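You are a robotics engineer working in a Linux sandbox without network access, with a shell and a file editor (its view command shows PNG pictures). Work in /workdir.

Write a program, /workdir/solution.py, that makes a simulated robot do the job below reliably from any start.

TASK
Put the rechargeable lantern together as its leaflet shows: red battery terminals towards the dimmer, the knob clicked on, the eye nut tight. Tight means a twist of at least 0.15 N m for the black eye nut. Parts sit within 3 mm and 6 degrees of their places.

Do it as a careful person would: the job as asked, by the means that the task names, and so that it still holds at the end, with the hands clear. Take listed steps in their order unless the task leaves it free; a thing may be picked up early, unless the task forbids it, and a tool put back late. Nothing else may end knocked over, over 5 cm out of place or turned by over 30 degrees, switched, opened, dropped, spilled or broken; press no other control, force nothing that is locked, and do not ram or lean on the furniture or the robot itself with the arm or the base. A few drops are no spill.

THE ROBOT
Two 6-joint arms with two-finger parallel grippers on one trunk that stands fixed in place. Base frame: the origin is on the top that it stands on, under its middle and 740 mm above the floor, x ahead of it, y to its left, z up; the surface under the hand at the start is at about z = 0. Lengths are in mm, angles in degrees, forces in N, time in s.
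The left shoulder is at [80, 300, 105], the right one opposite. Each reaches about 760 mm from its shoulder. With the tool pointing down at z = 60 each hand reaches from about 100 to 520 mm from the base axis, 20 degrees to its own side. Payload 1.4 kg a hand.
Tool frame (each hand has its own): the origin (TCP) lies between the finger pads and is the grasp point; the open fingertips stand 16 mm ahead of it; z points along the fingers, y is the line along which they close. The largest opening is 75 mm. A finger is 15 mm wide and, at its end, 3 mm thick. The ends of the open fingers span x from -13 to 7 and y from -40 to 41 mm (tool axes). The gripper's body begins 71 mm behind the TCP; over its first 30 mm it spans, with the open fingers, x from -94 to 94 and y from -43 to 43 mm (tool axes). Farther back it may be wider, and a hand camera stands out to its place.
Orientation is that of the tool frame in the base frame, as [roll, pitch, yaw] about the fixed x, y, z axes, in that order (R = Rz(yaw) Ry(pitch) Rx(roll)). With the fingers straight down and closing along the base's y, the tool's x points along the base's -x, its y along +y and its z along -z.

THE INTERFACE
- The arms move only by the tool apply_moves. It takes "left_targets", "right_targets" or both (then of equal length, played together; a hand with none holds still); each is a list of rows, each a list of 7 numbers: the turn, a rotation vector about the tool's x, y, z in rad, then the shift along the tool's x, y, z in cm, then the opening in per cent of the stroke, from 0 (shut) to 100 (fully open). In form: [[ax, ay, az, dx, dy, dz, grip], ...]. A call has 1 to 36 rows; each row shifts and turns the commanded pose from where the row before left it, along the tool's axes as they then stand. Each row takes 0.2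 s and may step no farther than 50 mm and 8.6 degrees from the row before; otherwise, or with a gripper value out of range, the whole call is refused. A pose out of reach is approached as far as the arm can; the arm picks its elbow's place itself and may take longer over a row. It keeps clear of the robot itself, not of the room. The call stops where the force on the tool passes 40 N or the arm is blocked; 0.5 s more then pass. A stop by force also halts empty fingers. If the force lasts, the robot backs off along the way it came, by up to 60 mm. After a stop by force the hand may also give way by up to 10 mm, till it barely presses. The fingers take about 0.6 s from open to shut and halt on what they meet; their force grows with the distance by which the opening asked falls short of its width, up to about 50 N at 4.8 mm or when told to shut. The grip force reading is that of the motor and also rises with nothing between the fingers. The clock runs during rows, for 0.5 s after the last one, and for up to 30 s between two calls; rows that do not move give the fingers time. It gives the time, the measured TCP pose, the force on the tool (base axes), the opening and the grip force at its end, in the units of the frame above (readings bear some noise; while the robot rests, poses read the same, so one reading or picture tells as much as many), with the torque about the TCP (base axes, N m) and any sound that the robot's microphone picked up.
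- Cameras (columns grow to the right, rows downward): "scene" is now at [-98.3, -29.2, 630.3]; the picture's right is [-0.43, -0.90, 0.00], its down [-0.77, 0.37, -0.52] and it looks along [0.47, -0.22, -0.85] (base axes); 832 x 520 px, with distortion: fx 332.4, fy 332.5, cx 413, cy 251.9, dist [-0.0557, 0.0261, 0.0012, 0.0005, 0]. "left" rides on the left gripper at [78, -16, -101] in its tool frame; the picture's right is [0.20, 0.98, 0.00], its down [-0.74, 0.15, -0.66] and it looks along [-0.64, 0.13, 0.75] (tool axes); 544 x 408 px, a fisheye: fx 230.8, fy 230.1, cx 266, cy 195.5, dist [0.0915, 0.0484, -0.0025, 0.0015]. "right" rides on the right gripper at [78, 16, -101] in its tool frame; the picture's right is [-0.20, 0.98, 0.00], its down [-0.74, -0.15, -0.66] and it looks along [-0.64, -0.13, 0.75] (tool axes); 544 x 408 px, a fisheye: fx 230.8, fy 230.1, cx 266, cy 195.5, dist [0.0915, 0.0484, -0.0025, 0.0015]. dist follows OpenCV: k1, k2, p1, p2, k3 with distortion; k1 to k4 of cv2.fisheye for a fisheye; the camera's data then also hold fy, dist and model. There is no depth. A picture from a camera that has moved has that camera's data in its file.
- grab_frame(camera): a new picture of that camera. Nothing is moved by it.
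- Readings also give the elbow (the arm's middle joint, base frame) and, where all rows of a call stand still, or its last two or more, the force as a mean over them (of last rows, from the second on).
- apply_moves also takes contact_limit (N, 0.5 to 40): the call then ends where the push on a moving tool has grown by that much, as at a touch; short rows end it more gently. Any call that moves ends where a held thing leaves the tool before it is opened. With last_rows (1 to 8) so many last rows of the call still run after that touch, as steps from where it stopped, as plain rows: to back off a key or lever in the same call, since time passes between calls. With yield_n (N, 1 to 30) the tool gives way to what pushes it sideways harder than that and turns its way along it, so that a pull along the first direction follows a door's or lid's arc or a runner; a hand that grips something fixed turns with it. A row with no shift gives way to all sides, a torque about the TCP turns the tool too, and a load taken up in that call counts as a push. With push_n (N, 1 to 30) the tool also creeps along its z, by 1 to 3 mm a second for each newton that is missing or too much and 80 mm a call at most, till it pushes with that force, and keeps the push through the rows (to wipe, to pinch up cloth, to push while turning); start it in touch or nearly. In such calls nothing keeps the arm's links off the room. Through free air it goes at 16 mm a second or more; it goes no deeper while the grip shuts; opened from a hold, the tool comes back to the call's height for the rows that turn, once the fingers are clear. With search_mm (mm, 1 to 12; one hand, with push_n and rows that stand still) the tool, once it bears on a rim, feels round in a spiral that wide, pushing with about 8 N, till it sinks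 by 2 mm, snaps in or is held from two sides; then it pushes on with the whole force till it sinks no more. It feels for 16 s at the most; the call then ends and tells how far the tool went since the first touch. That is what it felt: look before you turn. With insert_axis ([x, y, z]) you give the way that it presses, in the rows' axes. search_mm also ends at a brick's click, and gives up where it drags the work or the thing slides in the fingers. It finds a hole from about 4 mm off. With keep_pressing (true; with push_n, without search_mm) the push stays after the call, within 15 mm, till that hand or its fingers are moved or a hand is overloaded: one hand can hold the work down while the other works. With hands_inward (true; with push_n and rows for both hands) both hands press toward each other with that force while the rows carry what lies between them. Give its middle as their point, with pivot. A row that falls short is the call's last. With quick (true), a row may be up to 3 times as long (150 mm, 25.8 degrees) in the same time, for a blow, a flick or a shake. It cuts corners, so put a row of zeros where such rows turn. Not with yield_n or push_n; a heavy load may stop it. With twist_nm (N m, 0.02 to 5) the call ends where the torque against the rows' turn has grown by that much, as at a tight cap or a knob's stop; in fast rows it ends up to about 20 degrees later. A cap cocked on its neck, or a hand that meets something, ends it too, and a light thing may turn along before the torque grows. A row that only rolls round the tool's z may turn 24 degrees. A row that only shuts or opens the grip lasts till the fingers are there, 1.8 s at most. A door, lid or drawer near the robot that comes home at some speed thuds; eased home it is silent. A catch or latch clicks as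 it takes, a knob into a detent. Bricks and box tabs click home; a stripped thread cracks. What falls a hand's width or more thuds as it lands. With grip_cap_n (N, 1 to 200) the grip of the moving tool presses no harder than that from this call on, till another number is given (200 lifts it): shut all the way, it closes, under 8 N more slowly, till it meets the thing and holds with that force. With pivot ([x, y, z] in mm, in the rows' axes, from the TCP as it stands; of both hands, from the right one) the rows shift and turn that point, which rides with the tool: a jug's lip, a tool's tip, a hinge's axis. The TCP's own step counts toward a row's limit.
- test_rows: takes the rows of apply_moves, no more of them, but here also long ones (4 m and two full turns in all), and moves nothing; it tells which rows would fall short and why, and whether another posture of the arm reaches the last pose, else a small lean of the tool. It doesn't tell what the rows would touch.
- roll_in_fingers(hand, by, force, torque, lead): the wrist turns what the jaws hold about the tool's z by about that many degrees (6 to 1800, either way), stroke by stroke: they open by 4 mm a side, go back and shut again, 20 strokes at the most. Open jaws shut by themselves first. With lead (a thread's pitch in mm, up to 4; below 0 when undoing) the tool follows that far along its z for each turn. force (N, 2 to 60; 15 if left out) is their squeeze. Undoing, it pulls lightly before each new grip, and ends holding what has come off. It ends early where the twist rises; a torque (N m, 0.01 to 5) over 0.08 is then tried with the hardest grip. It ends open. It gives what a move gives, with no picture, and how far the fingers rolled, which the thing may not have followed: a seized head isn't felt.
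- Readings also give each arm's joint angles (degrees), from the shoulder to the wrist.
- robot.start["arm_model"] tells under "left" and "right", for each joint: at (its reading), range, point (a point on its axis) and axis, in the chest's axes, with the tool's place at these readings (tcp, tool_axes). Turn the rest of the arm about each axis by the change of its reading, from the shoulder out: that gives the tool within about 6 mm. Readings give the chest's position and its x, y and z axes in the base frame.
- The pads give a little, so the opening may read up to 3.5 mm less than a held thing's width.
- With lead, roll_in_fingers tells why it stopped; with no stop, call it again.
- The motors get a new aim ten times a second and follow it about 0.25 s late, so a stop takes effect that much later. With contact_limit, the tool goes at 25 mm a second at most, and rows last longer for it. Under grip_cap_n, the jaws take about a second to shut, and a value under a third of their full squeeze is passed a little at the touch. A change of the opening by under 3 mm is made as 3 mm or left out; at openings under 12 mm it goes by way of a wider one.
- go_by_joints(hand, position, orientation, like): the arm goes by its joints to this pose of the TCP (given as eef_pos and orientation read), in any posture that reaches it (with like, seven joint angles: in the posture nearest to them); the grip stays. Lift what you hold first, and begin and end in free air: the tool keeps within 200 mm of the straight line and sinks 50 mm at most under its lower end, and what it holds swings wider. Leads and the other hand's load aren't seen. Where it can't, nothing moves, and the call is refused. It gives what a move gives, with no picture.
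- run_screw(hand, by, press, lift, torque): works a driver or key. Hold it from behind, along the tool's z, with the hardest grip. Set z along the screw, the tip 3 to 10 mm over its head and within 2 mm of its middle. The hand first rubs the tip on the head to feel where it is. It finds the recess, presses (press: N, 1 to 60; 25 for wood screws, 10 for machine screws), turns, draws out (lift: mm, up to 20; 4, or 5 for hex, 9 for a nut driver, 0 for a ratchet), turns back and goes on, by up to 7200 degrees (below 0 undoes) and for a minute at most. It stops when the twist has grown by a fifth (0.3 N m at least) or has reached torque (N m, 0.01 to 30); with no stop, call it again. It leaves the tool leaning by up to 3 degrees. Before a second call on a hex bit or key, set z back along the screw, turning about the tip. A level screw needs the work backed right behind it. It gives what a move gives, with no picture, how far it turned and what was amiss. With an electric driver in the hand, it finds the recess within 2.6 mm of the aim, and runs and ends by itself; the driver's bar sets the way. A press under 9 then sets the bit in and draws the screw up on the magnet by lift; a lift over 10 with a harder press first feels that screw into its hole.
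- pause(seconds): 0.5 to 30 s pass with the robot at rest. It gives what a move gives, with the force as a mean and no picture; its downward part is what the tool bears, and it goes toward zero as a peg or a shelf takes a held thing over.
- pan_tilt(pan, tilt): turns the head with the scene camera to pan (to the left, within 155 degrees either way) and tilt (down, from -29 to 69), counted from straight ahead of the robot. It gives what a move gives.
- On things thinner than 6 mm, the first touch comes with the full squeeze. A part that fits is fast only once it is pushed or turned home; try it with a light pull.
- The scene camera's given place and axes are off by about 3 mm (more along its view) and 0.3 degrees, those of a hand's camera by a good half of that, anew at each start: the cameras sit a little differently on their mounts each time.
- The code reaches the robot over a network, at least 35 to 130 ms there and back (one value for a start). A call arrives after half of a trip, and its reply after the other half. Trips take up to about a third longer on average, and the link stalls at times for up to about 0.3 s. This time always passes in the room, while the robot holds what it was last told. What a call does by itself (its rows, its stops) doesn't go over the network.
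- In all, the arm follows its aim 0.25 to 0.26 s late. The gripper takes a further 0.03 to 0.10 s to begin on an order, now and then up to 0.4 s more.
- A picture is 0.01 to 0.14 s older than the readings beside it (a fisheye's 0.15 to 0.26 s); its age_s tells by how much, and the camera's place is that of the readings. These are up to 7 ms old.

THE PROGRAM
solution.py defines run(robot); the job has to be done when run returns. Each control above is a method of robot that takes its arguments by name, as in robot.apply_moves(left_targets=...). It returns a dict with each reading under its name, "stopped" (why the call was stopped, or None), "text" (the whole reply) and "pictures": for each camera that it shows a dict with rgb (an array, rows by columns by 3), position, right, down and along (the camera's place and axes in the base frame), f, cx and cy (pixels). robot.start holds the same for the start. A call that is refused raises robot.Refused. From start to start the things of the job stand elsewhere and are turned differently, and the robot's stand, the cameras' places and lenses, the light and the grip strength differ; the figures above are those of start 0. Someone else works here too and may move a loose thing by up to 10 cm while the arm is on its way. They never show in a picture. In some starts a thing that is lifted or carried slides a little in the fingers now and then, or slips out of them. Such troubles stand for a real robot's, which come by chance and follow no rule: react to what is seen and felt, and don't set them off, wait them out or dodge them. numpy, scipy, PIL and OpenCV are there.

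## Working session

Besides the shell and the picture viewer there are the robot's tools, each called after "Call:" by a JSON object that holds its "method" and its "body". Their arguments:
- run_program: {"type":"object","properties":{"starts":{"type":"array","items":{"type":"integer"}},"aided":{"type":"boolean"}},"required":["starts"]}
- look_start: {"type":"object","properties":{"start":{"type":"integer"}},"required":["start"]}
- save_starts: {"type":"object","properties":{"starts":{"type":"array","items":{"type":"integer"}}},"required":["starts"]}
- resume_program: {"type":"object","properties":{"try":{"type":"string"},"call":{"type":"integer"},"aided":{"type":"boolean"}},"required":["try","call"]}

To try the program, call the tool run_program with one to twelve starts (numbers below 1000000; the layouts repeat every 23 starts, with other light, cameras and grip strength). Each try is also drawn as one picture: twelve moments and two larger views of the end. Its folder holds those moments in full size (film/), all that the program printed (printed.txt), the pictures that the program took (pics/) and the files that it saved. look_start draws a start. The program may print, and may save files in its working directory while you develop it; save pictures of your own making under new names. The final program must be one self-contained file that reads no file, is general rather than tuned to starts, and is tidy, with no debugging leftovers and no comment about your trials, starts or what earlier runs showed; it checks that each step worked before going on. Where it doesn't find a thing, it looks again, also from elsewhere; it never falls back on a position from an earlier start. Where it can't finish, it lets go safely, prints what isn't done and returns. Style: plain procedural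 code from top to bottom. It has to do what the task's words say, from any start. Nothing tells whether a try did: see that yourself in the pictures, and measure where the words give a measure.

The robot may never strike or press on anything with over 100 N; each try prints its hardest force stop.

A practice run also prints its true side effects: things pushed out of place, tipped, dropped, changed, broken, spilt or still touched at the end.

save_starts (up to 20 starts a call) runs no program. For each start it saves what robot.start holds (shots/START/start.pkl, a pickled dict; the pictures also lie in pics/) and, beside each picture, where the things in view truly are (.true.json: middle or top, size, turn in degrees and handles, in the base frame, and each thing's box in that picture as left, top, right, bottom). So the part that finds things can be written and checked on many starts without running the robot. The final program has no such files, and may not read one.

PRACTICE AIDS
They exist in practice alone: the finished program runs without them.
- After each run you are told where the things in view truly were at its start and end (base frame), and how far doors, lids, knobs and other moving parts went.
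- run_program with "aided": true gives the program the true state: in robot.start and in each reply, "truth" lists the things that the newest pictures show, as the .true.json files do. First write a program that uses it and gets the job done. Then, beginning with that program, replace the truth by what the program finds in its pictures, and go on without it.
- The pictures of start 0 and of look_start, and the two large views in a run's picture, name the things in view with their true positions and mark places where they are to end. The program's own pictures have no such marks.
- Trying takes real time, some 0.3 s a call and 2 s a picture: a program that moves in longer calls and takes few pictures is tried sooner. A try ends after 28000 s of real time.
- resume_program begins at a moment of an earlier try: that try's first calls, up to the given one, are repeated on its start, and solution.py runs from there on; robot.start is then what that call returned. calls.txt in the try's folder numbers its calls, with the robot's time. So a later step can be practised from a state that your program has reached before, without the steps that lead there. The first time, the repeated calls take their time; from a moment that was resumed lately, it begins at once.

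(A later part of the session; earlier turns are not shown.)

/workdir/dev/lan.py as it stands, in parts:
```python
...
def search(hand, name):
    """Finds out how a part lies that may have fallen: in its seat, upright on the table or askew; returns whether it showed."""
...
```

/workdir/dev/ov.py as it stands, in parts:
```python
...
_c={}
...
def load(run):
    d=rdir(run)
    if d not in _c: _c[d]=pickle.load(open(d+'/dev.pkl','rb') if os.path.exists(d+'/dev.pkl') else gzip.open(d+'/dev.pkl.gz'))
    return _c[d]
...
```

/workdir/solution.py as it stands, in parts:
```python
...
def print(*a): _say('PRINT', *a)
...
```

```bash
cd /workdir/dev && ./sm 25_120 | tail -60 | cut -c1-220
```

```text
== 25_120
[ 6] survey((base,first battery,second battery,dimmer,deck,knob),((0.4,base,<167.0,-15.3,0.0,0>),(0.9,base,<339.0,-43.8,0.0,0>),(0
[ 36] DONE 'tern base', [330.0, -45.0, 79.0], 57.0, 0, [0.0, 159.0]
0.88 0.90 0.90 0.91 [ 92] -> True on base fallen False mid [353.13 -16.83 21.31] lean 0 TRUE [342.0, -22.0, 21.0] 57.0 0
[ 92] DONE 'e battery', [342.0, -22.0, 21.0], 57.0, 0, [4.0, 39.0]
[ 122] !! stopped in row 6 (right hand): the force on the tool passed its limit at 46 N (the readings are from after the stop) (ha
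[ 122]  the right hand was stopped: stopped in row 6 (right hand): the force on the tool passed its limit at 46 N (the readings ar
[ 151]  the right arm would meet the robot.
[ 168]  no free way for the right hand.
[ 183]  no free way for the right hand.
[ 214]  something is in the left hand's way.
[ 218] -> <280.0,100.0,0.0,-170> lean 0
[ 242]  something is in the right hand's way.
[ 342] DONE 'e battery', [342.0, -21.0, 21.0], 57.0, 0, [4.0, 39.0]
[ 356]  the right arm would meet the robot.
[ 373]  the right arm would meet the robot.
[ 388]  the right arm would meet the robot.
[ 403]  the right arm would meet the robot.
[ 418]  the right arm would meet the robot.
[ 431]  the right arm would meet the robot.
[ 446]  the right arm would meet the robot.
[ 464]  something is in the right hand's way.
[ 555] DONE 'er switch', [362.0, -65.0, 31.0], 58.0, 0, [4.0, 58.0]
[ 649] DONE 'tern deck', [332.0, -45.0, 42.0], 58.0, 0, [24.0, 59.0]
[ 663]  the right arm would meet the robot.
[ 680]  the right arm would meet the robot.
[ 697]  the right arm would meet the robot.
[ 712]  the right arm would meet the robot.
[ 729]  the right arm would meet the robot.
[ 744]  the right arm would meet the robot.
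[ 759]  the right arm would meet the robot.
[ 774]  the right arm would meet the robot.
[ 786]  no free way for the right hand.
[ 801]  the right arm would meet the robot.
[ 818]  the right arm would meet the robot.
[ 836]  something is in the right hand's way.
[ 838]  the right hand was stopped: out of reach.
[ 840]  the right hand was stopped: out of reach.
[ 842]  the right hand was stopped: out of reach.
[ 844]  the right hand was stopped: out of reach.
[ 846]  the right hand was stopped: out of reach.
[ 848]  the right hand was stopped: out of reach.
[ 848] PRINT Stopped, as there were too many mishaps. Not done: knob, reflector, column, globe, hood, nut.
[ 850] PRINT While letting go: the right hand was stopped: out of reach.
[ 852] PRINT While letting go: the right hand was stopped: out of reach.
[ 854] PRINT While letting go: the right hand was stopped: out of reach.
```

```bash
cd /workdir/dev && SKIP='glide|sink|-> True $|look\(|sight\(.*-> True|set_gap.*force 0|locate\(|examine\(|refine' W=230 ./lg 25_120 30 250 | cut -c1-230 | head -150
```

```text
[ 32] travel(right,[73, -5, 122, 40, 142, 62]) miss [ 0.13 -0.11 0.64 0.13 -0.62 -0.18]
[ 35] travel(right,[17, 3, 107, 62, 66, 109]) miss [ 0.18 -0.1 -1.02 0.01 1.01 0.39]
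[ 36] -> True errors [ 1.16 0.62 -0.92 -2.43 1.58 -0.95] [ 2.85 0.84 -2.5 -0.02 -0.03 0.03]
[ 36] plan_base()
[ 36] TRUTH [('tern base', [330.0, -45.0, 79.0], 57.0, 0, [0.0, 159.0])]
[ 36] place_part(first battery)
[ 36] park(left)
[ 38] travel(right,[21, 4, 107, 69, 90, 81]) miss [-0.19 0.12 0.38 -0.29 -0.55 0.27]
[ 39] -> True errors [ 1.16 0.63 -0.93 -2.45 1.56 -0.94] [ 2.85 0.88 -2.54 -0.02 -0.03 0.03]
[ 39] plan_part(first battery,10)
[ 39] -> (right,(<0.0,12.0,33.0,-90>,(17,10,22,(90,270),-4)),None) tilt -0/0
[ 39] park(left)
[ 39] pick(right,first battery,(<0.0,12.0,33.0,-90>,(17,10,22,(90,270),-4)))
[ 42] travel(right,[21, 0, 113, 67, 90, 103],55) miss [ 0.12 -0.59 0.25 0.13 0.07 -0.15]
[ 45] settle(right,<303.3,-160.5,57.9,98>,2) err [-0.53 0.24 -1.24] [ 0.15 -0.05 -0.03]
[ 49] settle(right,<303.3,-160.4,32.9,98>,1.1) err [-0.67 0.24 0.15] [-0.02 -0.06 -0.04]
[ 51] set_gap(right,0){'grip_cap_n': 200} gap 21.4 force 57.0
[ 53] check_hold(right,first battery) -> right q0.84 s5 d[ 0.97 -0.19 -0.06 0.16 -1. -0.28] held [12.58 -0.97 32.78] mid [ 297.04 -150.37 67.96] yaw -172 tilt 1.7 TRUE [285.0, -153.0, 68.0] -173.0 0
[ 53] mount(right,first battery)
[ 53] seat(right,first battery)
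[ 53] approach_seat(right,first battery)
[ 56] travel(right,[56, 40, 60, 81, 90, -92]) miss [-0.2 0.32 -0.15 -0.39 -0.26 0.14]
[ 57] check_hold(right,first battery) -> right q0.75 s8 d[-0.65 0.04 0.19 0.09 0.47 -0.23] held [12.54 -0.32 32.6 ] mid [354.81 32.91 64.01] yaw 57 tilt 0.4 TRUE [344.0, 29.0, 64.0] 57.0 1
[ 60] travel(right,[52, 29, 78, 74, 90, -96],45) miss [ 0.09 -0.03 -0.15 0.02 0.08 -0.25]
[ 60] -> 0.0 
[ 60] line_up(right,first battery,0.0)
[ 61] settle(right,<342.1,-10.7,53.0,-32>,2,[13, 0, 33]) err [-0.44 -0.36 1.07] [-0.04 0.08 -0.12]
[ 62] check_hold(right,first battery) -> right q0.82 s2 d[-0.23 0.02 0.11 0.09 0.26 0.02] held [12.51 -0.15 32.42] mid [352.88 -18.27 38.65] yaw 58 tilt 0.4 TRUE [342.0, -23.0, 39.0] 57.0 1
[ 66] settle(right,<342.1,-10.6,50.9,-32>,0.8,[13, 0, 33]) err [ 0.85 -0.49 -0.62] [0. 0.03 0.06]
[ 66] -> <342.1,-10.6,36.9,-32> 
[ 66] push_in(right,first battery,<342.1,-10.6,36.9,-32>)
[ 66] feel_in(right,first battery,<342.1,-10.6,36.9,-32>,10,0.5,0.6)
[ 68] -> <342.1,-10.6,36.9,-32> 
[ 75] press_home(right,21) z 35.4
[ 77] check_hold(right,first battery) -> right q0.76 s20 d[-0.79 -0.29 0.03 -0.22 0.82 0.14] held [12.78 0.66 32.38] mid [352.16 -17.52 20.75] yaw 58 tilt 0.7 TRUE [342.0, -22.0, 21.0] 57.0 0
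[ 77] -> <26.0,3.0,4.5,0> 
[ 77] let_go(right)
[ 82] travel(right,[20, 4, 95, 64, 53, -64]) miss [-0.15 0.18 -0.67 0.36 -0.03 -0.15]
[ 83] sits(right,first battery) -> False q0.71 s1 d[-0.47 -0.31 -1.43 -0.81 0.69 0.21] [26. 3. 4.5] tilt [ 0. -0.]
[ 83] -> False 
[ 83] search(right,first battery)
[ 85] travel(right,[21, 4, 95, 64, 53, -64]) miss [ 0.05 0.07 -0.34 -0.04 -0.09 0.14]
[ 88] travel(right,[54, -16, 116, 42, 105, 19]) miss [ 0.14 -0.45 0.22 -0.27 0.13 0.17]
[ 91] travel(right,[69, 16, 80, 78, 130, 82]) miss [-0.19 0.02 0.75 -0.17 -0.41 -0.22]
[ 92] support(right,(right,right,right),first battery,(base,<26.0,3.0,4.5,0>,[1, 1, 1, 0, 0, 2])) -> 0.9 0.88 lean 0 q0.74 s3 d[-0.03 -0.07 -0.63 -0.22 -0.04 0.1 ]
[ 92] support(right,(right,right,right),first battery,(None,<352.4,-17.5,4.4,54>,(2,2,2,4,4,4))) -> 0.9 0.90 lean 0 q0.72 s2 q0.67 s3 q0.89 s2
[ 92] support(right,(right,right,right),first battery,(None,<352.7,-16.9,3.8,56>,(2,2,2,4,4,4))) -> 0.9 0.90 lean 0 q0.72 s1 q0.69 s2 q0.88 s1
[ 92] support(right,(right,right,right),first battery,(None,<353.0,-16.6,4.2,57>,(2,2,2,4,4,4))) -> 0.9 0.91 lean 0 q0.72 s1 q0.69 s2 q0.88 s1
[ 92] -> True on base fallen False mid [353.13 -16.83 21.31] lean 0 TRUE [342.0, -22.0, 21.0] 57.0 0
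[ 92] TRUTH [('tern base', [330.0, -45.0, 79.0], 57.0, 0, [0.0, 159.0]), ('e battery', [-71.0, 125.0, 17.0], 152.0, 0, [0.0, 35.0]), ('e battery', [342.0, -22.0, 21.0], 57.0, 0, [4.0, 39.0])]
[ 92] place_part(second battery)
[ 92] park(right)
[ 95] travel(right,[-100, 10, 70, 80, 90, 0]) miss [-0.08 0.46 -0.76 0.1 0.75 0.15]
[ 99] travel(left,[141, -10, 120, 70, 90, -69]) miss [ 0.07 0.99 -0.08 0.25 -0.08 -0.4 ]
[ 102] travel(left,[137, -27, 132, 57, 108, 44]) miss [-0.23 -0.05 -0.39 0.1 -0.49 -0.16]
[ 105] travel(left,[97, -30, 128, 78, 79, 112]) miss [-0.04 -0.68 0.32 -0.17 0.64 -0.04]
[ 108] travel(left,[164, -11, 119, 83, 129, 108]) miss [ 0.03 0.3 0.49 -0.28 -0.81 0.41]
[ 112] travel(left,[139, -11, 121, 70, 90, -86]) miss [-0.08 -0.63 -0.55 0.5 0.84 -0.08]
[ 113] -> True errors [-1.64 0.63 0.02 -0.44 -0.73 0.31] [ 2.3 -0.27 -0.45 0.07 0.19 -0.19]
[ 113] plan_part(second battery,10)
[ 113] -> (right,(<-0.7,0.0,38.4,180>,(21,0,50,(0,180),-2)),<380.0,-260.0,0.0,20>) tilt -15/0
[ 113] park(left)
[ 117] travel(left,[-100, -35, 90, 80, 90, 0]) miss [ 0.01 0.66 0.03 0.03 -0.15 0.34]
[ 117] pick(right,second battery,(<-0.7,0.0,38.4,180>,(21,0,50,(0,180),-2)))
[ 122] !! stopped in row 6 (right hand): the force on the tool passed its limit at 46 N (the readings are from after the stop) (hand on the robot's body); the commanded pose is now the measured one
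[ 122] TROUBLE in travel the right hand was stopped: stopped in row 6 (right hand): the force on the tool passed its limit at 46 N (the readings are from after the stop) (hand on the robot's body); the commanded pose is now the me
[ 122] TROUBLE in pick the right hand was stopped: stopped in row 6 (right hand): the force on the tool passed its limit at 46 N (the readings are from after the stop) (hand on the robot's body); the commanded pose is now the meas
[ 122] TROUBLE in place_part the right hand was stopped: stopped in row 6 (right hand): the force on the tool passed its limit at 46 N (the readings are from after the stop) (hand on the robot's body); the commanded pose is now th
[ 122] PRINT Trying again: the right hand was stopped: stopped in row 6 (right hand): the force on the tool passed its limit at 46 N (the readings are from after the stop) (hand on the robot's body); the commanded pose is now the 
[ 122] recover()
[ 123] back_off(right)
[ 125] back_off(left)
[ 126] place_part(second battery)
[ 126] park(right)
[ 127] !! right hand would fall short: row 1 (row 1: the arm would meet the robot's body; short by 14.0 mm and 2.0 degrees; another posture of the arm reaches the last pose)
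[ 128] !! right hand would fall short: row 1 (row 1: the arm would meet the robot's body; short by 14.0 mm and 2.0 degrees; another posture of the arm reaches the last pose)
[ 129] !! right hand would fall short: row 1 (row 1: the arm would meet the robot's body; short by 14.0 mm and 2.0 degrees; another posture of the arm reaches the last pose)
[ 129] TROUBLE in travel the right arm would meet the robot
[ 130] !! right hand would fall short: row 1 (row 1: the arm would meet the robot's body; short by 14.0 mm and 2.0 degrees; another posture of the arm reaches the last pose)
[ 131] !! right hand would fall short: row 1 (row 1: the arm would meet the robot's body; short by 14.0 mm and 2.0 degrees; another posture of the arm reaches the last pose)
[ 132] !! right hand would fall short: row 1 (row 1: the arm would meet the robot's body; short by 14.0 mm and 2.0 degrees; another posture of the arm reaches the last pose)
[ 132] TROUBLE in travel the right arm would meet the robot
[ 133] !! right hand would fall short: row 1 (row 1: the arm would meet the robot's body; short by 14.0 mm and 2.0 degrees; another posture of the arm reaches the last pose)
[ 134] !! right hand would fall short: row 1 (row 1: the arm would meet the robot's body; short by 14.0 mm and 2.0 degrees; another posture of the arm reaches the last pose)
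[ 135] !! right hand would fall short: row 1 (row 1: the arm would meet the robot's body; short by 14.0 mm and 2.0 degrees; another posture of the arm reaches the last pose)
[ 135] TROUBLE in travel the right arm would meet the robot
[ 136] !! right hand would fall short: row 1 (row 1: the arm would meet the robot's body; short by 14.0 mm and 2.0 degrees; another posture of the arm reaches the last pose)
[ 137] !! right hand would fall short: row 1 (row 1: the arm would meet the robot's body; short by 14.0 mm and 2.0 degrees; another posture of the arm reaches the last pose)
[ 138] !! right hand would fall short: row 1 (row 1: the arm would meet the robot's body; short by 14.0 mm and 2.0 degrees; another posture of the arm reaches the last pose)
[ 138] TROUBLE in travel the right arm would meet the robot
[ 142] travel(left,[151, -1, 107, 80, 100, -59]) miss [-0.82 -0.58 0.52 -0.62 0.72 -0.95]
[ 143] -> True errors [-1.58 0.74 -0.09 -0.44 -0.71 0.45] [ 2.28 -0.24 -0.47 0.06 0.19 -0.2 ]
[ 143] plan_part(second battery,10)
[ 143] -> (right,(<-0.7,0.0,38.4,180>,(21,0,50,(0,180),-2)),<380.0,-260.0,0.0,20>) tilt -15/0
[ 143] park(left)
[ 147] travel(left,[-100, -35, 90, 80, 90, 0]) miss [ 1.87 0.5 0.04 1.01 -0.02 1.64]
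[ 147] pick(right,second battery,(<-0.7,0.0,38.4,180>,(21,0,50,(0,180),-2)))
[ 148] set_gap(right,63.0) gap 63.7 force 1.5
[ 149] !! right hand would fall short: row 1, 2, 3, 4, 5, 6, 7, 8, 9 (row 1: the arm would meet the robot's body; short by 14.0 mm and 2.0 degrees; another posture of the arm reaches the last pose)
[ 150] !! right hand would fall short: row 1, 2, 3, 4, 5, 6, 20, 21, 22, 23, 24, 25, 26, 27, 28, 29, 30, 31, 32, 33, 34, 35, 36 (row 1: the arm would meet the robot's body; short by 14.0 mm and 2.0 degrees; another posture of the 
[ 151] !! right hand would fall short: row 1, 2, 3, 4, 5, 6, 7, 8, 9 (row 1: the arm would meet the robot's body; short by 14.0 mm and 2.0 degrees; another posture of the arm reaches the last pose)
[ 151] TROUBLE in travel the right arm would meet the robot
[ 151] TROUBLE in pick the right arm would meet the robot
[ 151] TROUBLE in place_part the right arm would meet the robot
[ 151] PRINT Trying again: the right arm would meet the robot.
[ 151] recover()
[ 152] !! right hand out of reach, approached as far as the arm can: row 1 (row 1: the arm would meet the robot's body; short by 5.0 mm and 1.0 degrees)
[ 152] back_off(right)
[ 154] back_off(left)
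[ 155] place_part(second battery)
[ 155] park(right)
[ 158] travel(right,[-100, 10, 70, 80, 90, 0]) miss [ 0.84 -3.51 1.63 -1.24 -2.02 0.11]
[ 162] travel(left,[139, -11, 121, 70, 90, -86]) miss [-0.6 -0.03 -0.31 -0.92 0.63 -1.22]
[ 163] -> True errors [-1.65 0.72 -0.04 -0.47 -0.69 0.35] [ 2.36 -0.27 -0.48 0.07 0.2 -0.19]
[ 163] plan_part(second battery,10)
[ 163] -> (right,(<-0.7,0.0,38.4,180>,(21,0,50,(0,180),-2)),<380.0,-260.0,0.0,20>) tilt -15/0
[ 163] park(left)
[ 167] travel(left,[-100, -35, 90, 80, 90, 0]) miss [ 0.06 0.13 0.13 0.94 -1.48 0.71]
[ 167] pick(right,second battery,(<-0.7,0.0,38.4,180>,(21,0,50,(0,180),-2)))
[ 168] TROUBLE in travel no free way for the right hand
[ 168] TROUBLE in pick no free way for the right hand
[ 168] TROUBLE in place_part no free way for the right hand
[ 168] PRINT Trying again: no free way for the right hand.
[ 168] recover()
[ 169] back_off(right)
[ 171] back_off(left)
[ 172] place_part(second battery)
[ 172] park(right)
[ 176] travel(left,[139, -11, 121, 70, 90, -86]) miss [-0.36 -0.4 -0.16 -0.85 1.07 -1.02]
[ 177] -> True errors [-1.61 0.7 -0.01 -0.49 -0.69 0.34] [ 2.33 -0.27 -0.47 0.06 0.21 -0.2 ]
[ 177] plan_part(second battery,10)
[ 177] -> (right,(<0.2,-0.0,38.1,180>,(21,0,50,(0,180),-2)),<380.0,-260.0,0.0,20>) tilt -10/0
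[ 177] park(left)
[ 181] travel(left,[-100, -35, 90, 80, 90, 0]) miss [ 1.67 -0.02 0.4 0.82 -0.38 1.47]
[ 181] pick(right,second battery,(<0.2,-0.0,38.1,180>,(21,0,50,(0,180),-2)))
[ 183] !! right hand would fall short: row 28, 29, 30, 31, 32, 33, 34, 35, 36 (row 28: the arm would meet the other arm; short by 7.0 mm and 1.0 degrees; no clear posture reaches the last pose from here; it does with the tool turn
[ 183] TROUBLE in travel no free way for the right hand
[ 183] TROUBLE in pick no free way for the right hand
[ 183] TROUBLE in place_part no free way for the right hand
[ 183] PRINT Trying again: no free way for the right hand.
[ 183] recover()
[ 184] back_off(right)
[ 186] back_off(left)
[ 187] place_part(second battery)
[ 187] park(right)
[ 189] travel(right,[-100, 10, 70, 80, 90, 0]) miss [ 0.34 -2.34 0.51 -0.04 -1.02 0.01]
[ 193] travel(left,[139, -11, 121, 70, 90, -86]) miss [-0.78 -0.08 -0.66 -0.61 0.12 -0.76]
[ 194] -> True errors [-1.64 0.69 0.01 -0.51 -0.67 0.3 ] [ 2.37 -0.28 -0.48 0.06 0.22 -0.19]
[ 194] plan_part(second battery,10)
[ 194] -> (left,(<-0.0,-4.1,34.4,-90>,(17,0,22,(90,270),0)),<360.0,-200.0,0.0,-170>) tilt -35/0
```

```bash
ls /workdir/runs/025_start120 /workdir/runs/025_start120/film /workdir/runs/025_start109 | head -50; ls /workdir/runs/*.png | tail -3
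```

```text
/workdir/runs/025_start109:
calls.txt
dev.pkl.gz
film
film.png
log.txt
pics
printed.txt
solution.py

/workdir/runs/025_start120:
calls.txt
dev.pkl.gz
film
film.png
log.txt
pics
printed.txt
solution.py

/workdir/runs/025_start120/film:
00_0s.png
01_31s.png
02_88s.png
03_147s.png
04_232s.png
05_385s.png
06_556s.png
07_802s.png
08_940s.png
09_1166s.png
10_1376s.png
11_1694s.pngls: cannot access '/workdir/runs/*.png': No such file or directory
```

View /workdir/runs/025_start120/film.png

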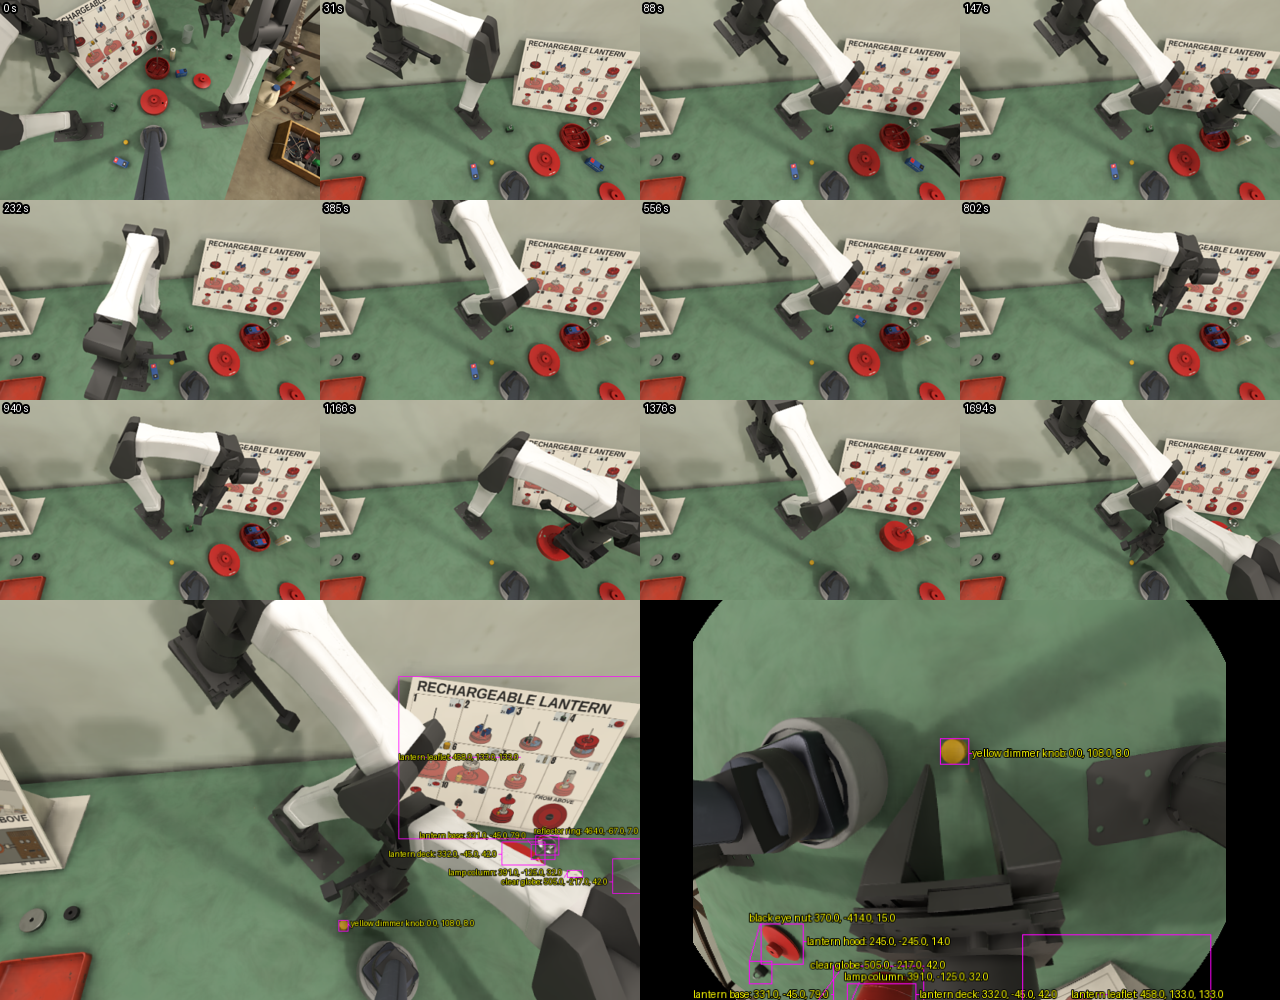

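```bash
cd /workdir/dev && SKIP='glide|sink|-> True $|look\(|sight\(.*-> True|set_gap.*force 0|locate\(|examine\(|refine|TROUBLE in p|park|back_off|recover|place_part|errors|plan_part|-100, ' W=330 ./lg 25_120 194 470 | sed -E 's/row ([0-9]+), [0-9, ]*, ([0-9]+) /row \1..\2 /' | cut -c1-200 | head -130
```

```text
[ 194] -> (left,(<-0.0,-4.1,34.4,-90>,(17,0,22,(90,270),0)),<360.0,-200.0,0.0,-170>) tilt -35/0
[ 194] pick(left,second battery,(<-0.0,-4.1,34.4,-90>,(17,0,22,(90,270),0)))
[ 197] travel(left,[128, -36, 141, 40, 97, 10],55) miss [-1.13 0.39 -0.29 -0.5 -0.55 -1.35]
[ 199] settle(left,<-64.4,120.5,59.4,64>,2) err [-0.96 -0.61 -0.16] [ 0.05 -0.06 0.54]
[ 204] settle(left,<-64.6,120.3,34.4,64>,1.1) err [-0.51 1.27 -0.14] [ 0.1 -0.02 0.1 ]
[ 206] set_gap(left,0){'grip_cap_n': 200} gap 21.4 force 56.3
[ 208] check_hold(left,second battery) -> left q0.76 s3 d[-0.71 0.28 0.26 -0.65 -0.34 0.08] held [16.26 0.71 30.82] mid [-65.86 118.95 71.53] yaw 154 tilt 1.1 TRUE [-70.0, 128.0, 71.0] 152.0 0
[ 208] put_down(left,second battery,<360.0,-200.0,0.0,-170>)
[ 211] travel(left,[57, 53, 40, 53, 77, -20],55) miss [ 1.52 1.99 -5.96 3.84 0.13 2.03]
[ 212] check_hold(left,second battery) -> left q0.78 s14 d[-0.57 1.02 -0.16 0.9 0.04 0.46] held [15.54 1.28 31.56] mid [ 346.94 -210.05 81.92] yaw -169 tilt 1.4 TRUE [327.0, -213.0, 86.0] -172.0 1
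[ 214] TROUBLE in settle something is in the left hand's way
[ 214] PRINT Trying again: something is in the left hand's way.
[ 218] plan_rest(left,second battery)
[ 218] -> <280.0,100.0,0.0,-170> lean 0
[ 218] put_down(left,second battery,<280.0,100.0,0.0,-170>)
[ 220] travel(left,[33, -11, 126, 40, 65, -42],55) miss [ 0.39 -1.58 1.62 -2.64 0.15 0.58]
[ 221] check_hold(left,second battery) -> left q0.79 s11 d[ 0.24 0.7 -0.18 0.48 -0.16 -0.79] held [15.07 1.05 32.1 ] mid [281.69 96.21 74.32] yaw -171 tilt 2.6 TRUE [271.0, 96.0, 79.0] -172.0 3
[ 225] settle(left,<277.6,105.6,41.0,100>,1.5) err [0.48 0.25 0.07] [-0.06 0.16 0.11]
[ 226] let_go(left)
[ 231] travel(left,[52, 9, 101, 70, 90, -68]) miss [-0.22 -0.25 -0.92 0.95 -0.39 -0.43]
[ 232] -> (right,(<-0.2,0.0,38.1,-0>,(21,0,50,(0,180),-2)),<380.0,-220.0,0.0,80>) tilt -10/0
[ 235] pick(right,second battery,(<-0.2,0.0,38.1,-0>,(21,0,50,(0,180),-2)))
[ 239] travel(right,[60, 47, 44, 82, 98, 50],55) miss [ 0.7 5.79 -6.54 1.47 3.92 0.03]
[ 240] sight(right,column) -> False m0.30 <403.1,-119.8,0.0,0>
[ 242] TROUBLE in settle something is in the right hand's way
[ 242] PRINT Trying again: something is in the right hand's way.
[ 252] travel(left,[31, 4, 98, 78, 90, 91]) miss [ 0.39 0.18 -0.15 -0.04 0.97 0.42]
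[ 253] -> (right,(<-0.2,0.0,38.1,-0>,(21,0,50,(0,180),-2)),<380.0,-220.0,0.0,80>) tilt -10/0
[ 256] pick(right,second battery,(<-0.2,0.0,38.1,-0>,(21,0,50,(0,180),-2)))
[ 260] travel(right,[60, 47, 45, 82, 98, 50],55) miss [ 0.67 2.14 -1.86 0.39 1.76 -0.28]
[ 265] settle(right,<282.0,101.8,63.0,-171>,2) err [ 0.96 1.06 -2.96] [0.19 0.28 0.14]
[ 266] sight(right,column) -> False m0.27 <403.0,-120.0,0.0,0>
[ 270] settle(right,<281.9,101.7,38.0,-171>,1.1) err [0.25 1.33 1.68] [-0.31 -0.16 0.04]
[ 272] set_gap(right,0){'grip_cap_n': 200} gap 49.3 force 57.2
[ 274] check_hold(right,second battery) -> right q0.79 s2 d[-0.24 -0.06 -0.01 -0. 0.67 -0.13] held [ 7.17 0.06 39.38] mid [283.84 106.16 66.07] yaw -171 tilt 0.3 TRUE [277.0, 103.0, 66.0] -173.0 1
[ 274] put_down(right,second battery,<380.0,-220.0,0.0,80>)
[ 277] travel(right,[11, 12, 97, 74, 99, 111],55) miss [ 1.63 -1.71 0.93 -1.57 0.1 2.08]
[ 278] check_hold(right,second battery) -> right q0.71 s2 d[-0.34 0.06 -0.22 0.12 0.23 -0.07] held [ 6.87 0. 39.65] mid [ 383.31 -210.68 77.37] yaw 80 tilt 2.7 TRUE [371.0, -214.0, 80.0] 79.0 4
[ 282] settle(right,<379.8,-220.6,46.2,80>,1.5) err [-0.09 -0.27 1.03] [-0.23 0.01 0.06]
[ 284] let_go(right)
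[ 287] -> False 
[ 289] travel(right,[5, 8, 102, 70, 90, 110]) miss [ 0.51 -0.44 0.55 -0.37 -0.03 0.62]
[ 290] -> (right,(<-6.4,0.0,37.0,180>,(21,0,50,(0,180),-2)),None) tilt -50/0
[ 290] pick(right,second battery,(<-6.4,0.0,37.0,180>,(21,0,50,(0,180),-2)))
[ 294] travel(right,[-4, 7, 111, 55, 40, -81],55) miss [ 0.37 -0.65 1.27 -1.8 0.28 1.62]
[ 295] sight(right,column) -> False m0.16 <403.2,-119.8,0.0,0>
[ 299] settle(right,<379.7,-225.5,62.1,-101>,2) err [-1.53 1.44 -1.84] [-0.43 0.02 0.52]
[ 300] sight(right,globe) -> False m0.55 q0.40 s6 <519.1,-210.2,-0.1,0>
[ 300] sight(right,column) -> False m0.09 <403.2,-119.8,0.0,0>
[ 301] settle(right,<379.6,-225.5,37.1,-101>,1.1) err [-0.66 0.54 -0.01] [-0.37 -0.07 0.04]
[ 303] set_gap(right,0){'grip_cap_n': 200} gap 49.3 force 57.0
[ 305] check_hold(right,second battery) -> right q0.75 s1 d[ 0.46 0.15 0.57 0. 0.15 -0.02] held [23.72 0.15 28.35] mid [ 380.57 -219.03 70.26] yaw 79 tilt 0.3 TRUE [367.0, -223.0, 70.0] 79.0 0
[ 305] mount(right,second battery)
[ 305] seat(right,second battery)
[ 305] approach_seat(right,second battery)
[ 307] travel(right,[54, -32, 122, 39, 87, -3]) miss [ 0.98 3.04 0.66 1.79 0.63 -2.63]
[ 308] check_hold(right,second battery) -> right q0.79 s1 d[ 0.25 -0.14 -0.06 -0.17 0.1 -0.13] held [23.6 0.02 28.58] mid [221.48 -65.1 157.09] yaw 60 tilt 6.2 TRUE [210.0, -69.0, 154.0] 60.0 6
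[ 311] travel(right,[35, -12, 136, 8, 72, -15],45) miss [-0.34 1.71 -0.74 1.43 0.17 -2.16]
[ 311] -> 0.0 
[ 311] line_up(right,second battery,0.0)
[ 315] settle(right,<321.3,-67.4,57.0,-122>,2,[24, 0, 29]) err [ 3.43 -0.18 3.07] [ 0.19 -0.51 0.02]
[ 316] check_hold(right,second battery) -> right q0.79 s4 d[ 0.16 -0.19 -0.51 0.09 0.72 -0.02] held [23.95 -0.14 28.97] mid [329.08 -61.94 40.57] yaw 58 tilt 0.5 TRUE [317.0, -67.0, 41.0] 57.0 1
[ 318] settle(right,<320.8,-67.7,55.4,-122>,0.8,[24, 0, 29]) err [-0.31 0.22 0.17] [-0.02 0.08 0.04]
[ 318] -> <320.8,-67.7,41.4,-122> 
[ 318] push_in(right,second battery,<320.8,-67.7,41.4,-122>)
[ 318] feel_in(right,second battery,<320.8,-67.7,41.4,-122>,10,0.5,0.6)
[ 327] -> <318.4,-68.9,41.4,-123> 
[ 334] press_home(right,21) z 39.7
[ 336] check_hold(right,second battery) -> right q0.59 s3 d[ 0.19 -0.03 -0.51 -0.11 0.05 -0.04] held [24.23 -0.17 29.37] mid [325.62 -60.43 20.75] yaw 57 tilt 1.4 TRUE [314.0, -66.0, 22.0] 57.0 2
[ 336] -> <-26.0,3.0,4.5,0> 
[ 336] let_go(right)
[ 341] travel(right,[41, -4, 107, 52, 88, -3]) miss [ 0.85 -0.31 0.56 -1.28 0.35 1.27]
[ 342] sits(right,second battery) -> True q0.83 s2 d[-0.46 0.25 -0.11 0.67 -2.7 1.13] [-26. 3. 4.5] tilt [-0. 0.]
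[ 342] TRUTH [('tern base', [330.0, -45.0, 79.0], 57.0, 0, [0.0, 159.0]), ('e battery', [314.0, -66.0, 22.0], 57.0, 3, [4.0, 40.0]), ('e battery', [342.0, -21.0, 21.0], 57.0, 0, [4.0, 39.0])]
[ 348] travel(left,[41, -17, 114, 83, 90, 56]) miss [ 0.34 0.2 -0.94 -1.56 0.29 -0.28]
[ 349] -> (right,(<0.0,0.7,34.4,90>,(17,0,30,(90,270),0)),<360.0,-200.0,0.0,100>) tilt -15/0
[ 352] pick(right,dimmer,(<0.0,0.7,34.4,90>,(17,0,30,(90,270),0)))
[ 354] !! right hand would fall short: row 32, 33 (row 32: the arm would meet the other arm; short by 26.0 mm and 3.0 degrees; no clear posture reaches the last pose from here; it does with the tool t
[ 355] !! right hand would fall short: row 32, 33 (row 32: the arm would meet the other arm; short by 31.0 mm and 4.0 degrees; no clear posture reaches the last pose from here; it does with the tool t
[ 356] !! right hand would fall short: row 32, 33 (row 32: the arm would meet the other arm; short by 29.0 mm and 3.0 degrees; no clear posture reaches the last pose from here; it does with the tool t
[ 356] TROUBLE in travel the right arm would meet the robot
[ 356] PRINT Trying again: the right arm would meet the robot.
[ 365] travel(left,[41, -17, 114, 83, 90, 56]) miss [ 0.37 0.07 -0.77 -0.52 -0.09 0.23]
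[ 366] -> (right,(<0.0,1.5,34.6,90>,(17,0,30,(90,270),0)),<360.0,-200.0,0.0,100>) tilt -20/0
[ 369] pick(right,dimmer,(<0.0,1.5,34.6,90>,(17,0,30,(90,270),0)))
[ 371] !! right hand would fall short: row 32..36 (row 32: the arm would meet the other arm; short by 19.0 mm and 2.0 degrees; no clear posture reaches the last pose from here; it does with the tool t
[ 372] !! right hand would fall short: row 32, 33 (row 32: the arm would meet the other arm; short by 21.0 mm and 2.0 degrees; no clear posture reaches the last pose from here; it does with the tool t
[ 373] !! right hand would fall short: row 32, 33 (row 32: the arm would meet the other arm; short by 19.0 mm and 2.0 degrees; no clear posture reaches the last pose from here; it does with the tool t
[ 373] TROUBLE in travel the right arm would meet the robot
[ 373] PRINT Trying again: the right arm would meet the robot.
[ 382] travel(left,[41, -17, 114, 83, 90, 56]) miss [ 0.98 0.05 -0.93 -1.4 0.88 0.83]
[ 383] -> (right,(<0.0,2.4,34.7,90>,(17,0,30,(90,270),0)),<360.0,-200.0,0.0,100>) tilt -25/0
[ 386] pick(right,dimmer,(<0.0,2.4,34.7,90>,(17,0,30,(90,270),0)))
[ 388] !! right hand would fall short: row 33..36 (row 33: the arm would meet the other arm; short by 24.0 mm and 3.0 degrees; another posture of the arm reaches the last pose)
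[ 388] TROUBLE in travel the right arm would meet the robot
[ 388] PRINT Trying again: the right arm would meet the robot.
[ 395] travel(left,[41, -17, 114, 83, 90, 56]) miss [-0.1 0.15 -0.99 -1.44 -0.75 -0.08]
[ 396] -> (right,(<0.0,4.1,34.4,90>,(17,0,30,(90,270),0)),<360.0,-200.0,0.0,100>) tilt -35/0
[ 399] pick(right,dimmer,(<0.0,4.1,34.4,90>,(17,0,30,(90,270),0)))
[ 401] !! right hand would fall short: row 32..35 (row 32: the arm would meet the other arm; short by 6.0 mm and 1.0 degrees; another posture of the arm reaches the last pose)
[ 402] !! right hand would fall short: row 32..36 (row 32: the arm would meet the other arm; short by 8.0 mm and 1.0 degrees; another posture of the arm reaches the last pose)
[ 403] !! right hand would fall short: row 32..36 (row 32: the arm would meet the other arm; short by 13.0 mm and 1.0 degrees; another posture of the arm reaches the last pose)
[ 403] TROUBLE in travel the right arm would meet the robot
[ 403] PRINT Trying again: the right arm would meet the robot.
[ 412] travel(left,[41, -17, 114, 83, 90, 56]) miss [ 0.35 0.16 -1.11 -0.53 0.25 0.07]
[ 413] -> (right,(<0.0,5.7,33.6,90>,(17,0,30,(90,270),0)),<360.0,-200.0,0.0,100>) tilt -45/0
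[ 416] pick(right,dimmer,(<0.0,5.7,33.6,90>,(17,0,30,(90,270),0)))
[ 418] !! right hand would fall short: row 33 (row 33: the arm would meet the other arm; short by 33.0 mm and 3.0 degrees; another posture of the arm reaches the last pose)
[ 418] TROUBLE in travel the right arm would meet the robot
[ 418] PRINT Trying again: the right arm would meet the robot.
[ 425] travel(left,[41, -17, 114, 83, 90, 56]) miss [ 0.58 0.27 -1.18 -0.74 0.75 0.62]
[ 426] -> (right,(<0.0,3.3,34.6,90>,(17,0,30,(90,270),0)),<360.0,-200.0,0.0,100>) tilt -30/0
[ 429] pick(right,dimmer,(<0.0,3.3,34.6,90>,(17,0,30,(90,270),0)))
[ 431] !! right hand would fall short: row 33..36 (row 33: the arm would meet the other arm; short by 34.0 mm and 4.0 degrees; another posture of the arm reaches the last pose)
[ 431] TROUBLE in travel the right arm would meet the robot
[ 431] PRINT Trying again: the right arm would meet the robot.
[ 438] travel(left,[41, -17, 114, 83, 90, 56]) miss [ 0.86 0.98 -0.95 -0.96 0.4 0.72]
[ 439] -> (right,(<-0.0,-0.2,34.1,90>,(17,0,30,(90,270),0)),<360.0,-200.0,0.0,100>) tilt -10/0
[ 442] pick(right,dimmer,(<-0.0,-0.2,34.1,90>,(17,0,30,(90,270),0)))
[ 444] !! right hand would fall short: row 32..36 (row 32: the arm would meet the other arm; short by 28.0 mm and 3.0 degrees; no clear posture reaches the last pose from here; it does with the tool t
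[ 445] !! right hand would fall short: row 32..36 (row 32: the arm would meet the other arm; short by 41.0 mm and 5.0 degrees; no clear posture reaches the last pose from here; it does with the tool t
[ 446] !! right hand would fall short: row 32, 33 (row 32: the arm would meet the other arm; short by 35.0 mm and 4.0 degrees; no clear posture reaches the last pose from here; it does with the tool t
[ 446] TROUBLE in travel the right arm would meet the robot
[ 446] PRINT Trying again: the right arm would meet the robot.
[ 453] travel(left,[41, -17, 114, 83, 90, 56]) miss [ 0.39 0.48 -1.24 -0.8 0.58 0.13]
[ 454] -> (right,(<-3.7,0.0,33.3,-0>,(17,0,16,(0,180),0)),<360.0,-200.0,0.0,140>) tilt 10/0
[ 457] pick(right,dimmer,(<-3.7,0.0,33.3,-0>,(17,0,16,(0,180),0)))
[ 461] travel(right,[69, 42, 57, 79, 80, 97],55) miss [ 0.14 5. -5.16 2.35 3.21 -0.05]
[ 464] TROUBLE in settle something is in the right hand's way
[ 464] PRINT Trying again: something is in the right hand's way.
```

```bash
cd /workdir/dev && cat util.py cm.py && grep -l go_by_joints /workdir/runs/*/solution.py | head; python3 - <<'E'
from ov import *
D=load('25_120')
for n,k,kw,c in D['calls']:
    if n in (122,127,152,838): print(n,k,c['text'][:1500],'\n')
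E
```

```text
import lan as L, pickle, json, glob, numpy as np, cv2, time
from lan import *
from mont import montage,label,crop
np.set_printoptions(precision=2,suppress=True,linewidth=170)
TRUE={'lantern base':'base','blue battery':'battery','dimmer switch':'dimmer','lantern deck':'deck','reflector ring':'reflector','lamp column':'column','clear globe':'globe','lantern hood':'hood','black eye nut':'nut','yellow dimmer knob':'knob','lantern leaflet':'leaflet'}
def read_tool(r,h):
    T=shift(*r[h+'_eef_pos']);T[:3,:3]=Rotation.from_euler('xyz',r[h+'_orientation'],degrees=True).as_matrix();return T
def fake_init(r):
    table_shades.clear();things.clear();covariance[:]=0;room.clear()
    for h in HANDS:
        arms[h]=dict(joints=arm_joints(h,read_tool(r,h)),gap=r[h+'_finger_gap'],errors=np.zeros(18),barred=[]);doubt(h,ARM_SPREAD)
        if 'pictures' in r: arms[h]['mount']=inv(read_tool(r,h))@camera_pose(r['pictures'][h])
def layout(s):
    d={}
    for f in glob.glob(f'/workdir/shots/{s%23}/pics/*.true.json'):
        for t in json.load(open(f))['things']:
            if t['name'] in TRUE: d[t['name'],tuple(t['centre'])]=t
    return [(TRUE[t['name']],shift(*t['centre'][:2])@turn(Z,t['yaw'])) for t in d.values()]
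def draw(im,view,shape,pose,col=(255,255,0)):
    uv=pixels(view,moved(inv(view['pose'])@pose,shape[0].reshape(-1,3)))
    cv2.polylines(im,[cv2.convexHull(np.int32(uv.clip(-2000,2000)))],True,col,1)
from ov import *
np.set_printoptions(precision=2,suppress=True,linewidth=200)
def series(r,h,a,b):
    cmd=None; prev=None
    for n,k,kw,c in load(r)['calls']:
        if 'state' in c: cmd=c['state']['arms'][h]['command'].copy(); lead=c['state']['arms'][h]['lead']
        if h+'_eef_pos' not in c: continue
        q=arm_joints(h,read_pose(c,h))
        if cmd is not None and h+'_targets' in kw:
            for row in kw[h+'_targets']: cmd=cmd@twist(np.r_[np.array(row[3:6])*10,np.degrees(row[:3])])
            if a<=n<=b: yield n,len(kw[h+'_targets']),q,q-prev,arm_joints(h,cmd)-q,lead,c
        prev=q
if __name__=='__main__':
    for i,(n,rows,q,dq,e,lead,c) in enumerate(series(sys.argv[1],sys.argv[4],int(sys.argv[2]),int(sys.argv[3]))):
        if not i: print(lead,q)
        print(n,rows,'dq',' '.join(f'{x:5.2f}' for x in dq),'| cmd-q',' '.join(f'{x:5.2f}' for x in e))
122 apply_moves time: 274.2
left_eef_pos: [33.2, 470.6, 308.6]
left_orientation: [179.6, 44.5, -81.4]
left_ft_force: [0.5, 0.3, -1.1]
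left_torque: [-0.04, -0.01, 0.05]
left_finger_gap: 74.9
left_grasp_force: 0.1
left_joint angles: [-98.5, -34.9, 0.0, 90.0, 80.4, 90.5, 0.0]
left_elbow: [78.9, 171.0, 321.0]
right_eef_pos: [-62.8, 104.9, 563.7]
right_orientation: [-82.5, 43.9, 42.1]
right_ft_force: [10.8, -13.1, -14.7]
right_torque: [1.67, 0.7, 1.27]
right_finger_gap: 64.0
right_grasp_force: 3.0
right_joint angles: [100.6, 2.2, 0.0, 48.4, 33.3, 63.9, -43.2]
right_elbow: [54.1, -270.1, 368.9]
right joints allow a turn about the tool's z of: [20.0, 0.0]
chest position: [-0.1, 0.4, 104.9]
chest axes: [[1.0, -0.0001, 0.0], [0.0001, 1.0, 0.0], [0.0, 0.0, 1.0]]
head pan, tilt: [50.7, 56.1]
stops so far: 1, the hardest at 46 N
stopped in row 6 (right hand): the force on the tool passed its limit at 46 N (the readings are from after the stop) (hand on the robot's body); the commanded pose is now the measured one 

127 test_rows right hand would fall short: row 1 (row 1: the arm would meet the robot's body; short by 14.0 mm and 2.0 degrees; another posture of the arm reaches the last pose) 

152 apply_moves time: 329.6
left_eef_pos: [40.3, 466.5, 306.3]
left_orientation: [-179.5, 43.6, -81.9]
left_ft_force: [-1.3, -0.9, -2.3]
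left_torque: [-0.04, 0.02, 0.04]
left_finger_gap: 74.9
left_grasp_force: 0.0
left_joint angles: [-96.4, -35.2, 0.0, 90.1, 81.5, 90.7, 1.3]
left_elbow: [75.1, 169.1, 321.0]
right_eef_pos: [-56.4, 94.6, 572.4]
right_orientation: [-83.7, 43.7, 39.7]
right_ft_force: [9.2, -5.1, -3.2]
right_torque: [0.38, 0.46, 0.86]
right_finger_gap: 63.7
right_grasp_force: 1.3
right_joint angles: [100.6, 3.7, 0.0, 41.7, 39.6, 65.3, -44.0]
right_elbow: [52.8, -264.0, 367.9]
right hand out of reach, approached as far as the arm can: row 1 (row 1: the arm would meet the robot's body; short by 5.0 mm and 1.0 degrees)
right joints allow a turn about the tool's z of: [10.0, 0.0]
chest position: [-0.0, -0.0, 104.9]
chest axes: [[1.0, 0.0, 0.0], [0.0, 1.0, 0.0], [0.0, 0.0, 1.0]]
head pan, tilt: [50.4, 55.9]
stops so far: 1, the hardest at 46 N 

838 apply_moves time: 1672.4
left_eef_pos: [38.3, 466.6, 300.0]
left_orientation: [-179.1, 42.3, -81.9]
left_ft_force: [-0.9, -0.4, -0.9]
left_torque: [-0.03, -0.07, 0.0]
left_finger_gap: 33.0
left_grasp_force: 0.0
left_joint angles: [-98.5, -35.0, 0.0, 91.2, 81.5, 88.8, -0.3]
left_elbow: [79.1, 170.1, 321.1]
right_eef_pos: [24.6, 102.9, 49.9]
right_orientation: [-171.5, -28.4, 173.9]
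right_ft_force: [-0.4, -1.1, -2.6]
right_torque: [0.05, 0.03, 0.0]
right_finger_gap: 29.8
right_grasp_force: 0.1
right_joint angles: [78.6, 41.0, 0.0, 76.1, 75.2, 63.0, 79.7]
right_elbow: [98.0, -111.0, 304.0]
right hand out of reach, approached as far as the arm can: row 9 (row 9: the arm would meet the other arm; short by 8.0 mm and 0.0 degrees)
right joints allow a turn about the tool's z of: [30.0, 0.0]
chest position: [-0.0, -0.0, 104.9]
chest axes: [[1.0, 0.0, 0.0], [0.0, 1.0, 0.0], [0.0, 0.0, 1.0]]
head pan, tilt: [49.9, 56.0]
stops so far: 1, the hardest at 46 N 
```

```bash
cd /workdir/dev && python3 - <<'E'
from ov import *
import ov,re,collections
for d in sorted(glob.glob('/workdir/runs/02[3-5]_*')):
    if not os.path.exists(d+'/dev.pkl.gz'): continue
    D=load(d); C=collections.Counter()
    for n,k,kw,c in D['calls']:
        t=c.get('text','')
        if k=='apply_moves':
            if c['stopped']: C['stop:'+re.sub(r'\d+','',c['stopped'])[25:70]]+=1
            if 'out of reach' in t: C['short']+=1
            if 'leant' in t: C['leant']+=1
        if k=='test_rows' and 'would fall short' in t: C['test:'+re.search(r'row \d+: ([^;]*)',t)[1][-22:]]+=1
    print(d[-12:],dict(C)); ov._c.clear()
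E
```

```text
023_start104 {}
023_start108 {}
023_start112 {}
/023_start47 {'stop:nd): the held thing left the tool; the comman': 1}
024_start103 {'stop:nd): the held thing left the tool; the comman': 6, 'stop:nd): the force on the tool passed its limit a': 1, 'stop:d): the held thing left the tool; the command': 1}
024_start108 {}
024_start111 {'short': 1, 'stop:nd): the held thing left the tool; the comman': 1}
/024_start47 {'stop:nd): the held thing left the tool; the comman': 1}
025_start109 {}
025_start110 {'stop:d): the arm was blocked; the commanded pose i': 1, 'leant': 2, 'stop:nd): the held thing left the tool; the comman': 1}
025_start113 {}
025_start114 {'leant': 50, 'stop:nd): the arm was blocked; the commanded pose ': 3}
025_start115 {}
025_start117 {}
025_start118 {}
025_start119 {}
025_start120 {'stop:nd): the force on the tool passed its limit a': 1, "test: meet the robot's body": 20, 'short': 10, 'test:uld meet the other arm': 53, 'test:(1 is at the shoulder)': 1, 'leant': 5}
025_start121 {}
025_start122 {}
025_start130 {}
```

```bash
cd /workdir/dev && cat t4.py; cat exp.py | head -60; cat build.py; ls /workdir/shots | head -50 | tr '\n' ' '; python3 - <<'E'
from ov import *
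D=load('25_120')
for n,k,kw,c in D['calls']:
    if k=='grab_frame' and kw['camera']=='scene': print(n,c['pic']['position'])
E
```

```text
from util import *
import sys
def setup(s):
    fake_init(pickle.load(open(f'/workdir/shots/{s}/start.pkl','rb')))
    tr=layout(s); lf=([p for k,p in tr if k=='leaflet']+[shift(1500,0)@turn(Z,-90)])[0]
    for h in HANDS: arms[h]['calibrated']=h=='right'
    table=lf@shift(0,-300); room.update(table=table,half=np.array([1000,400. if lf[0,3]<1400 else 2000]),clutter=[])
    room['fixed']=[solid(*(table@shift(y=900))[:2,3],2000,heading(table),3000,500),solid(*(lf@shift(y=-31))[:2,3],142,heading(lf),218,70,rise=2),solid(*(lf@shift(y=70))[:2,3],270,heading(lf),215,32)]
    left=list(PARTS)
    for k,p in tr:
        n=next((n for n in left if KIND[n]==k),None)
        if n: assume_on_table(n,p,1,1); left.remove(n)
    return left
if __name__=='__main__':
  for s in map(int,sys.argv[1:]):
    left=setup(s); t0=time.time()
    if 'base' in left: print(s,'no base'); continue
    b=located('base'); w=workability(b); p=plan_base()
    o=f"{s} miss{left} base {b[:2,3].round()} r {[int(norm(b[:2,3]-shoulder(h)[:2])) for h in HANDS]} w {w:.0f}"
    if p: o+=f" -> {p[0]} {p[2][:2,3]} turn {heading(inv(b)@p[2]):.0f} w {workability(p[2]):.0f}"; things['base']['pose']=p[2]
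    o+=f' {time.time()-t0:.0f}s |'
    for n in list(PARTS)[1:]:
        if n in left: continue
        k=[]
        try:
            for _ in range(4):
                h,g,goal=plan_part(n,10+14*len(k)); arms[h]['calibrated']=True; k.append(h[0]+f'{np.degrees(np.arctan2(g[0][2,0],-g[0][2,2])):.0f}')
                if goal is None: break
                things[n]['pose']=goal
            else: k.append('LOOP')
        except Trouble: k.append('FAIL')
        o+=f" {n[:3]}:"+'>'.join(k); assume(n,'base',SEAT[n],[1]*6)
    print(o,f'{time.time()-t0:.0f}s',flush=True)

import glob,sys
src='\n\n'.join(open(f).read() for f in sorted(glob.glob('/workdir/dev/src/*.py')))
open('/workdir/dev/lan.py','w').write(src)
if len(sys.argv)>1:
    extra=''.join('\n\n'+open('/workdir/dev/'+f).read() for f in sys.argv[1:] if f!='final')
    open('/workdir/solution.py','w').write(src+extra)
0 1 10 11 12 13 14 15 16 17 18 19 2 20 21 22 3 4 5 6 7 8 9 2 [-114.4  -54.5  633.3]
4 [-89.    0.  633.3]
6 [-114.2   54.3  633.3]
13 [-114.2  -54.4  633.3]
15 [-89.    0.1 633.3]
17 [-114.2   54.3  633.3]
```

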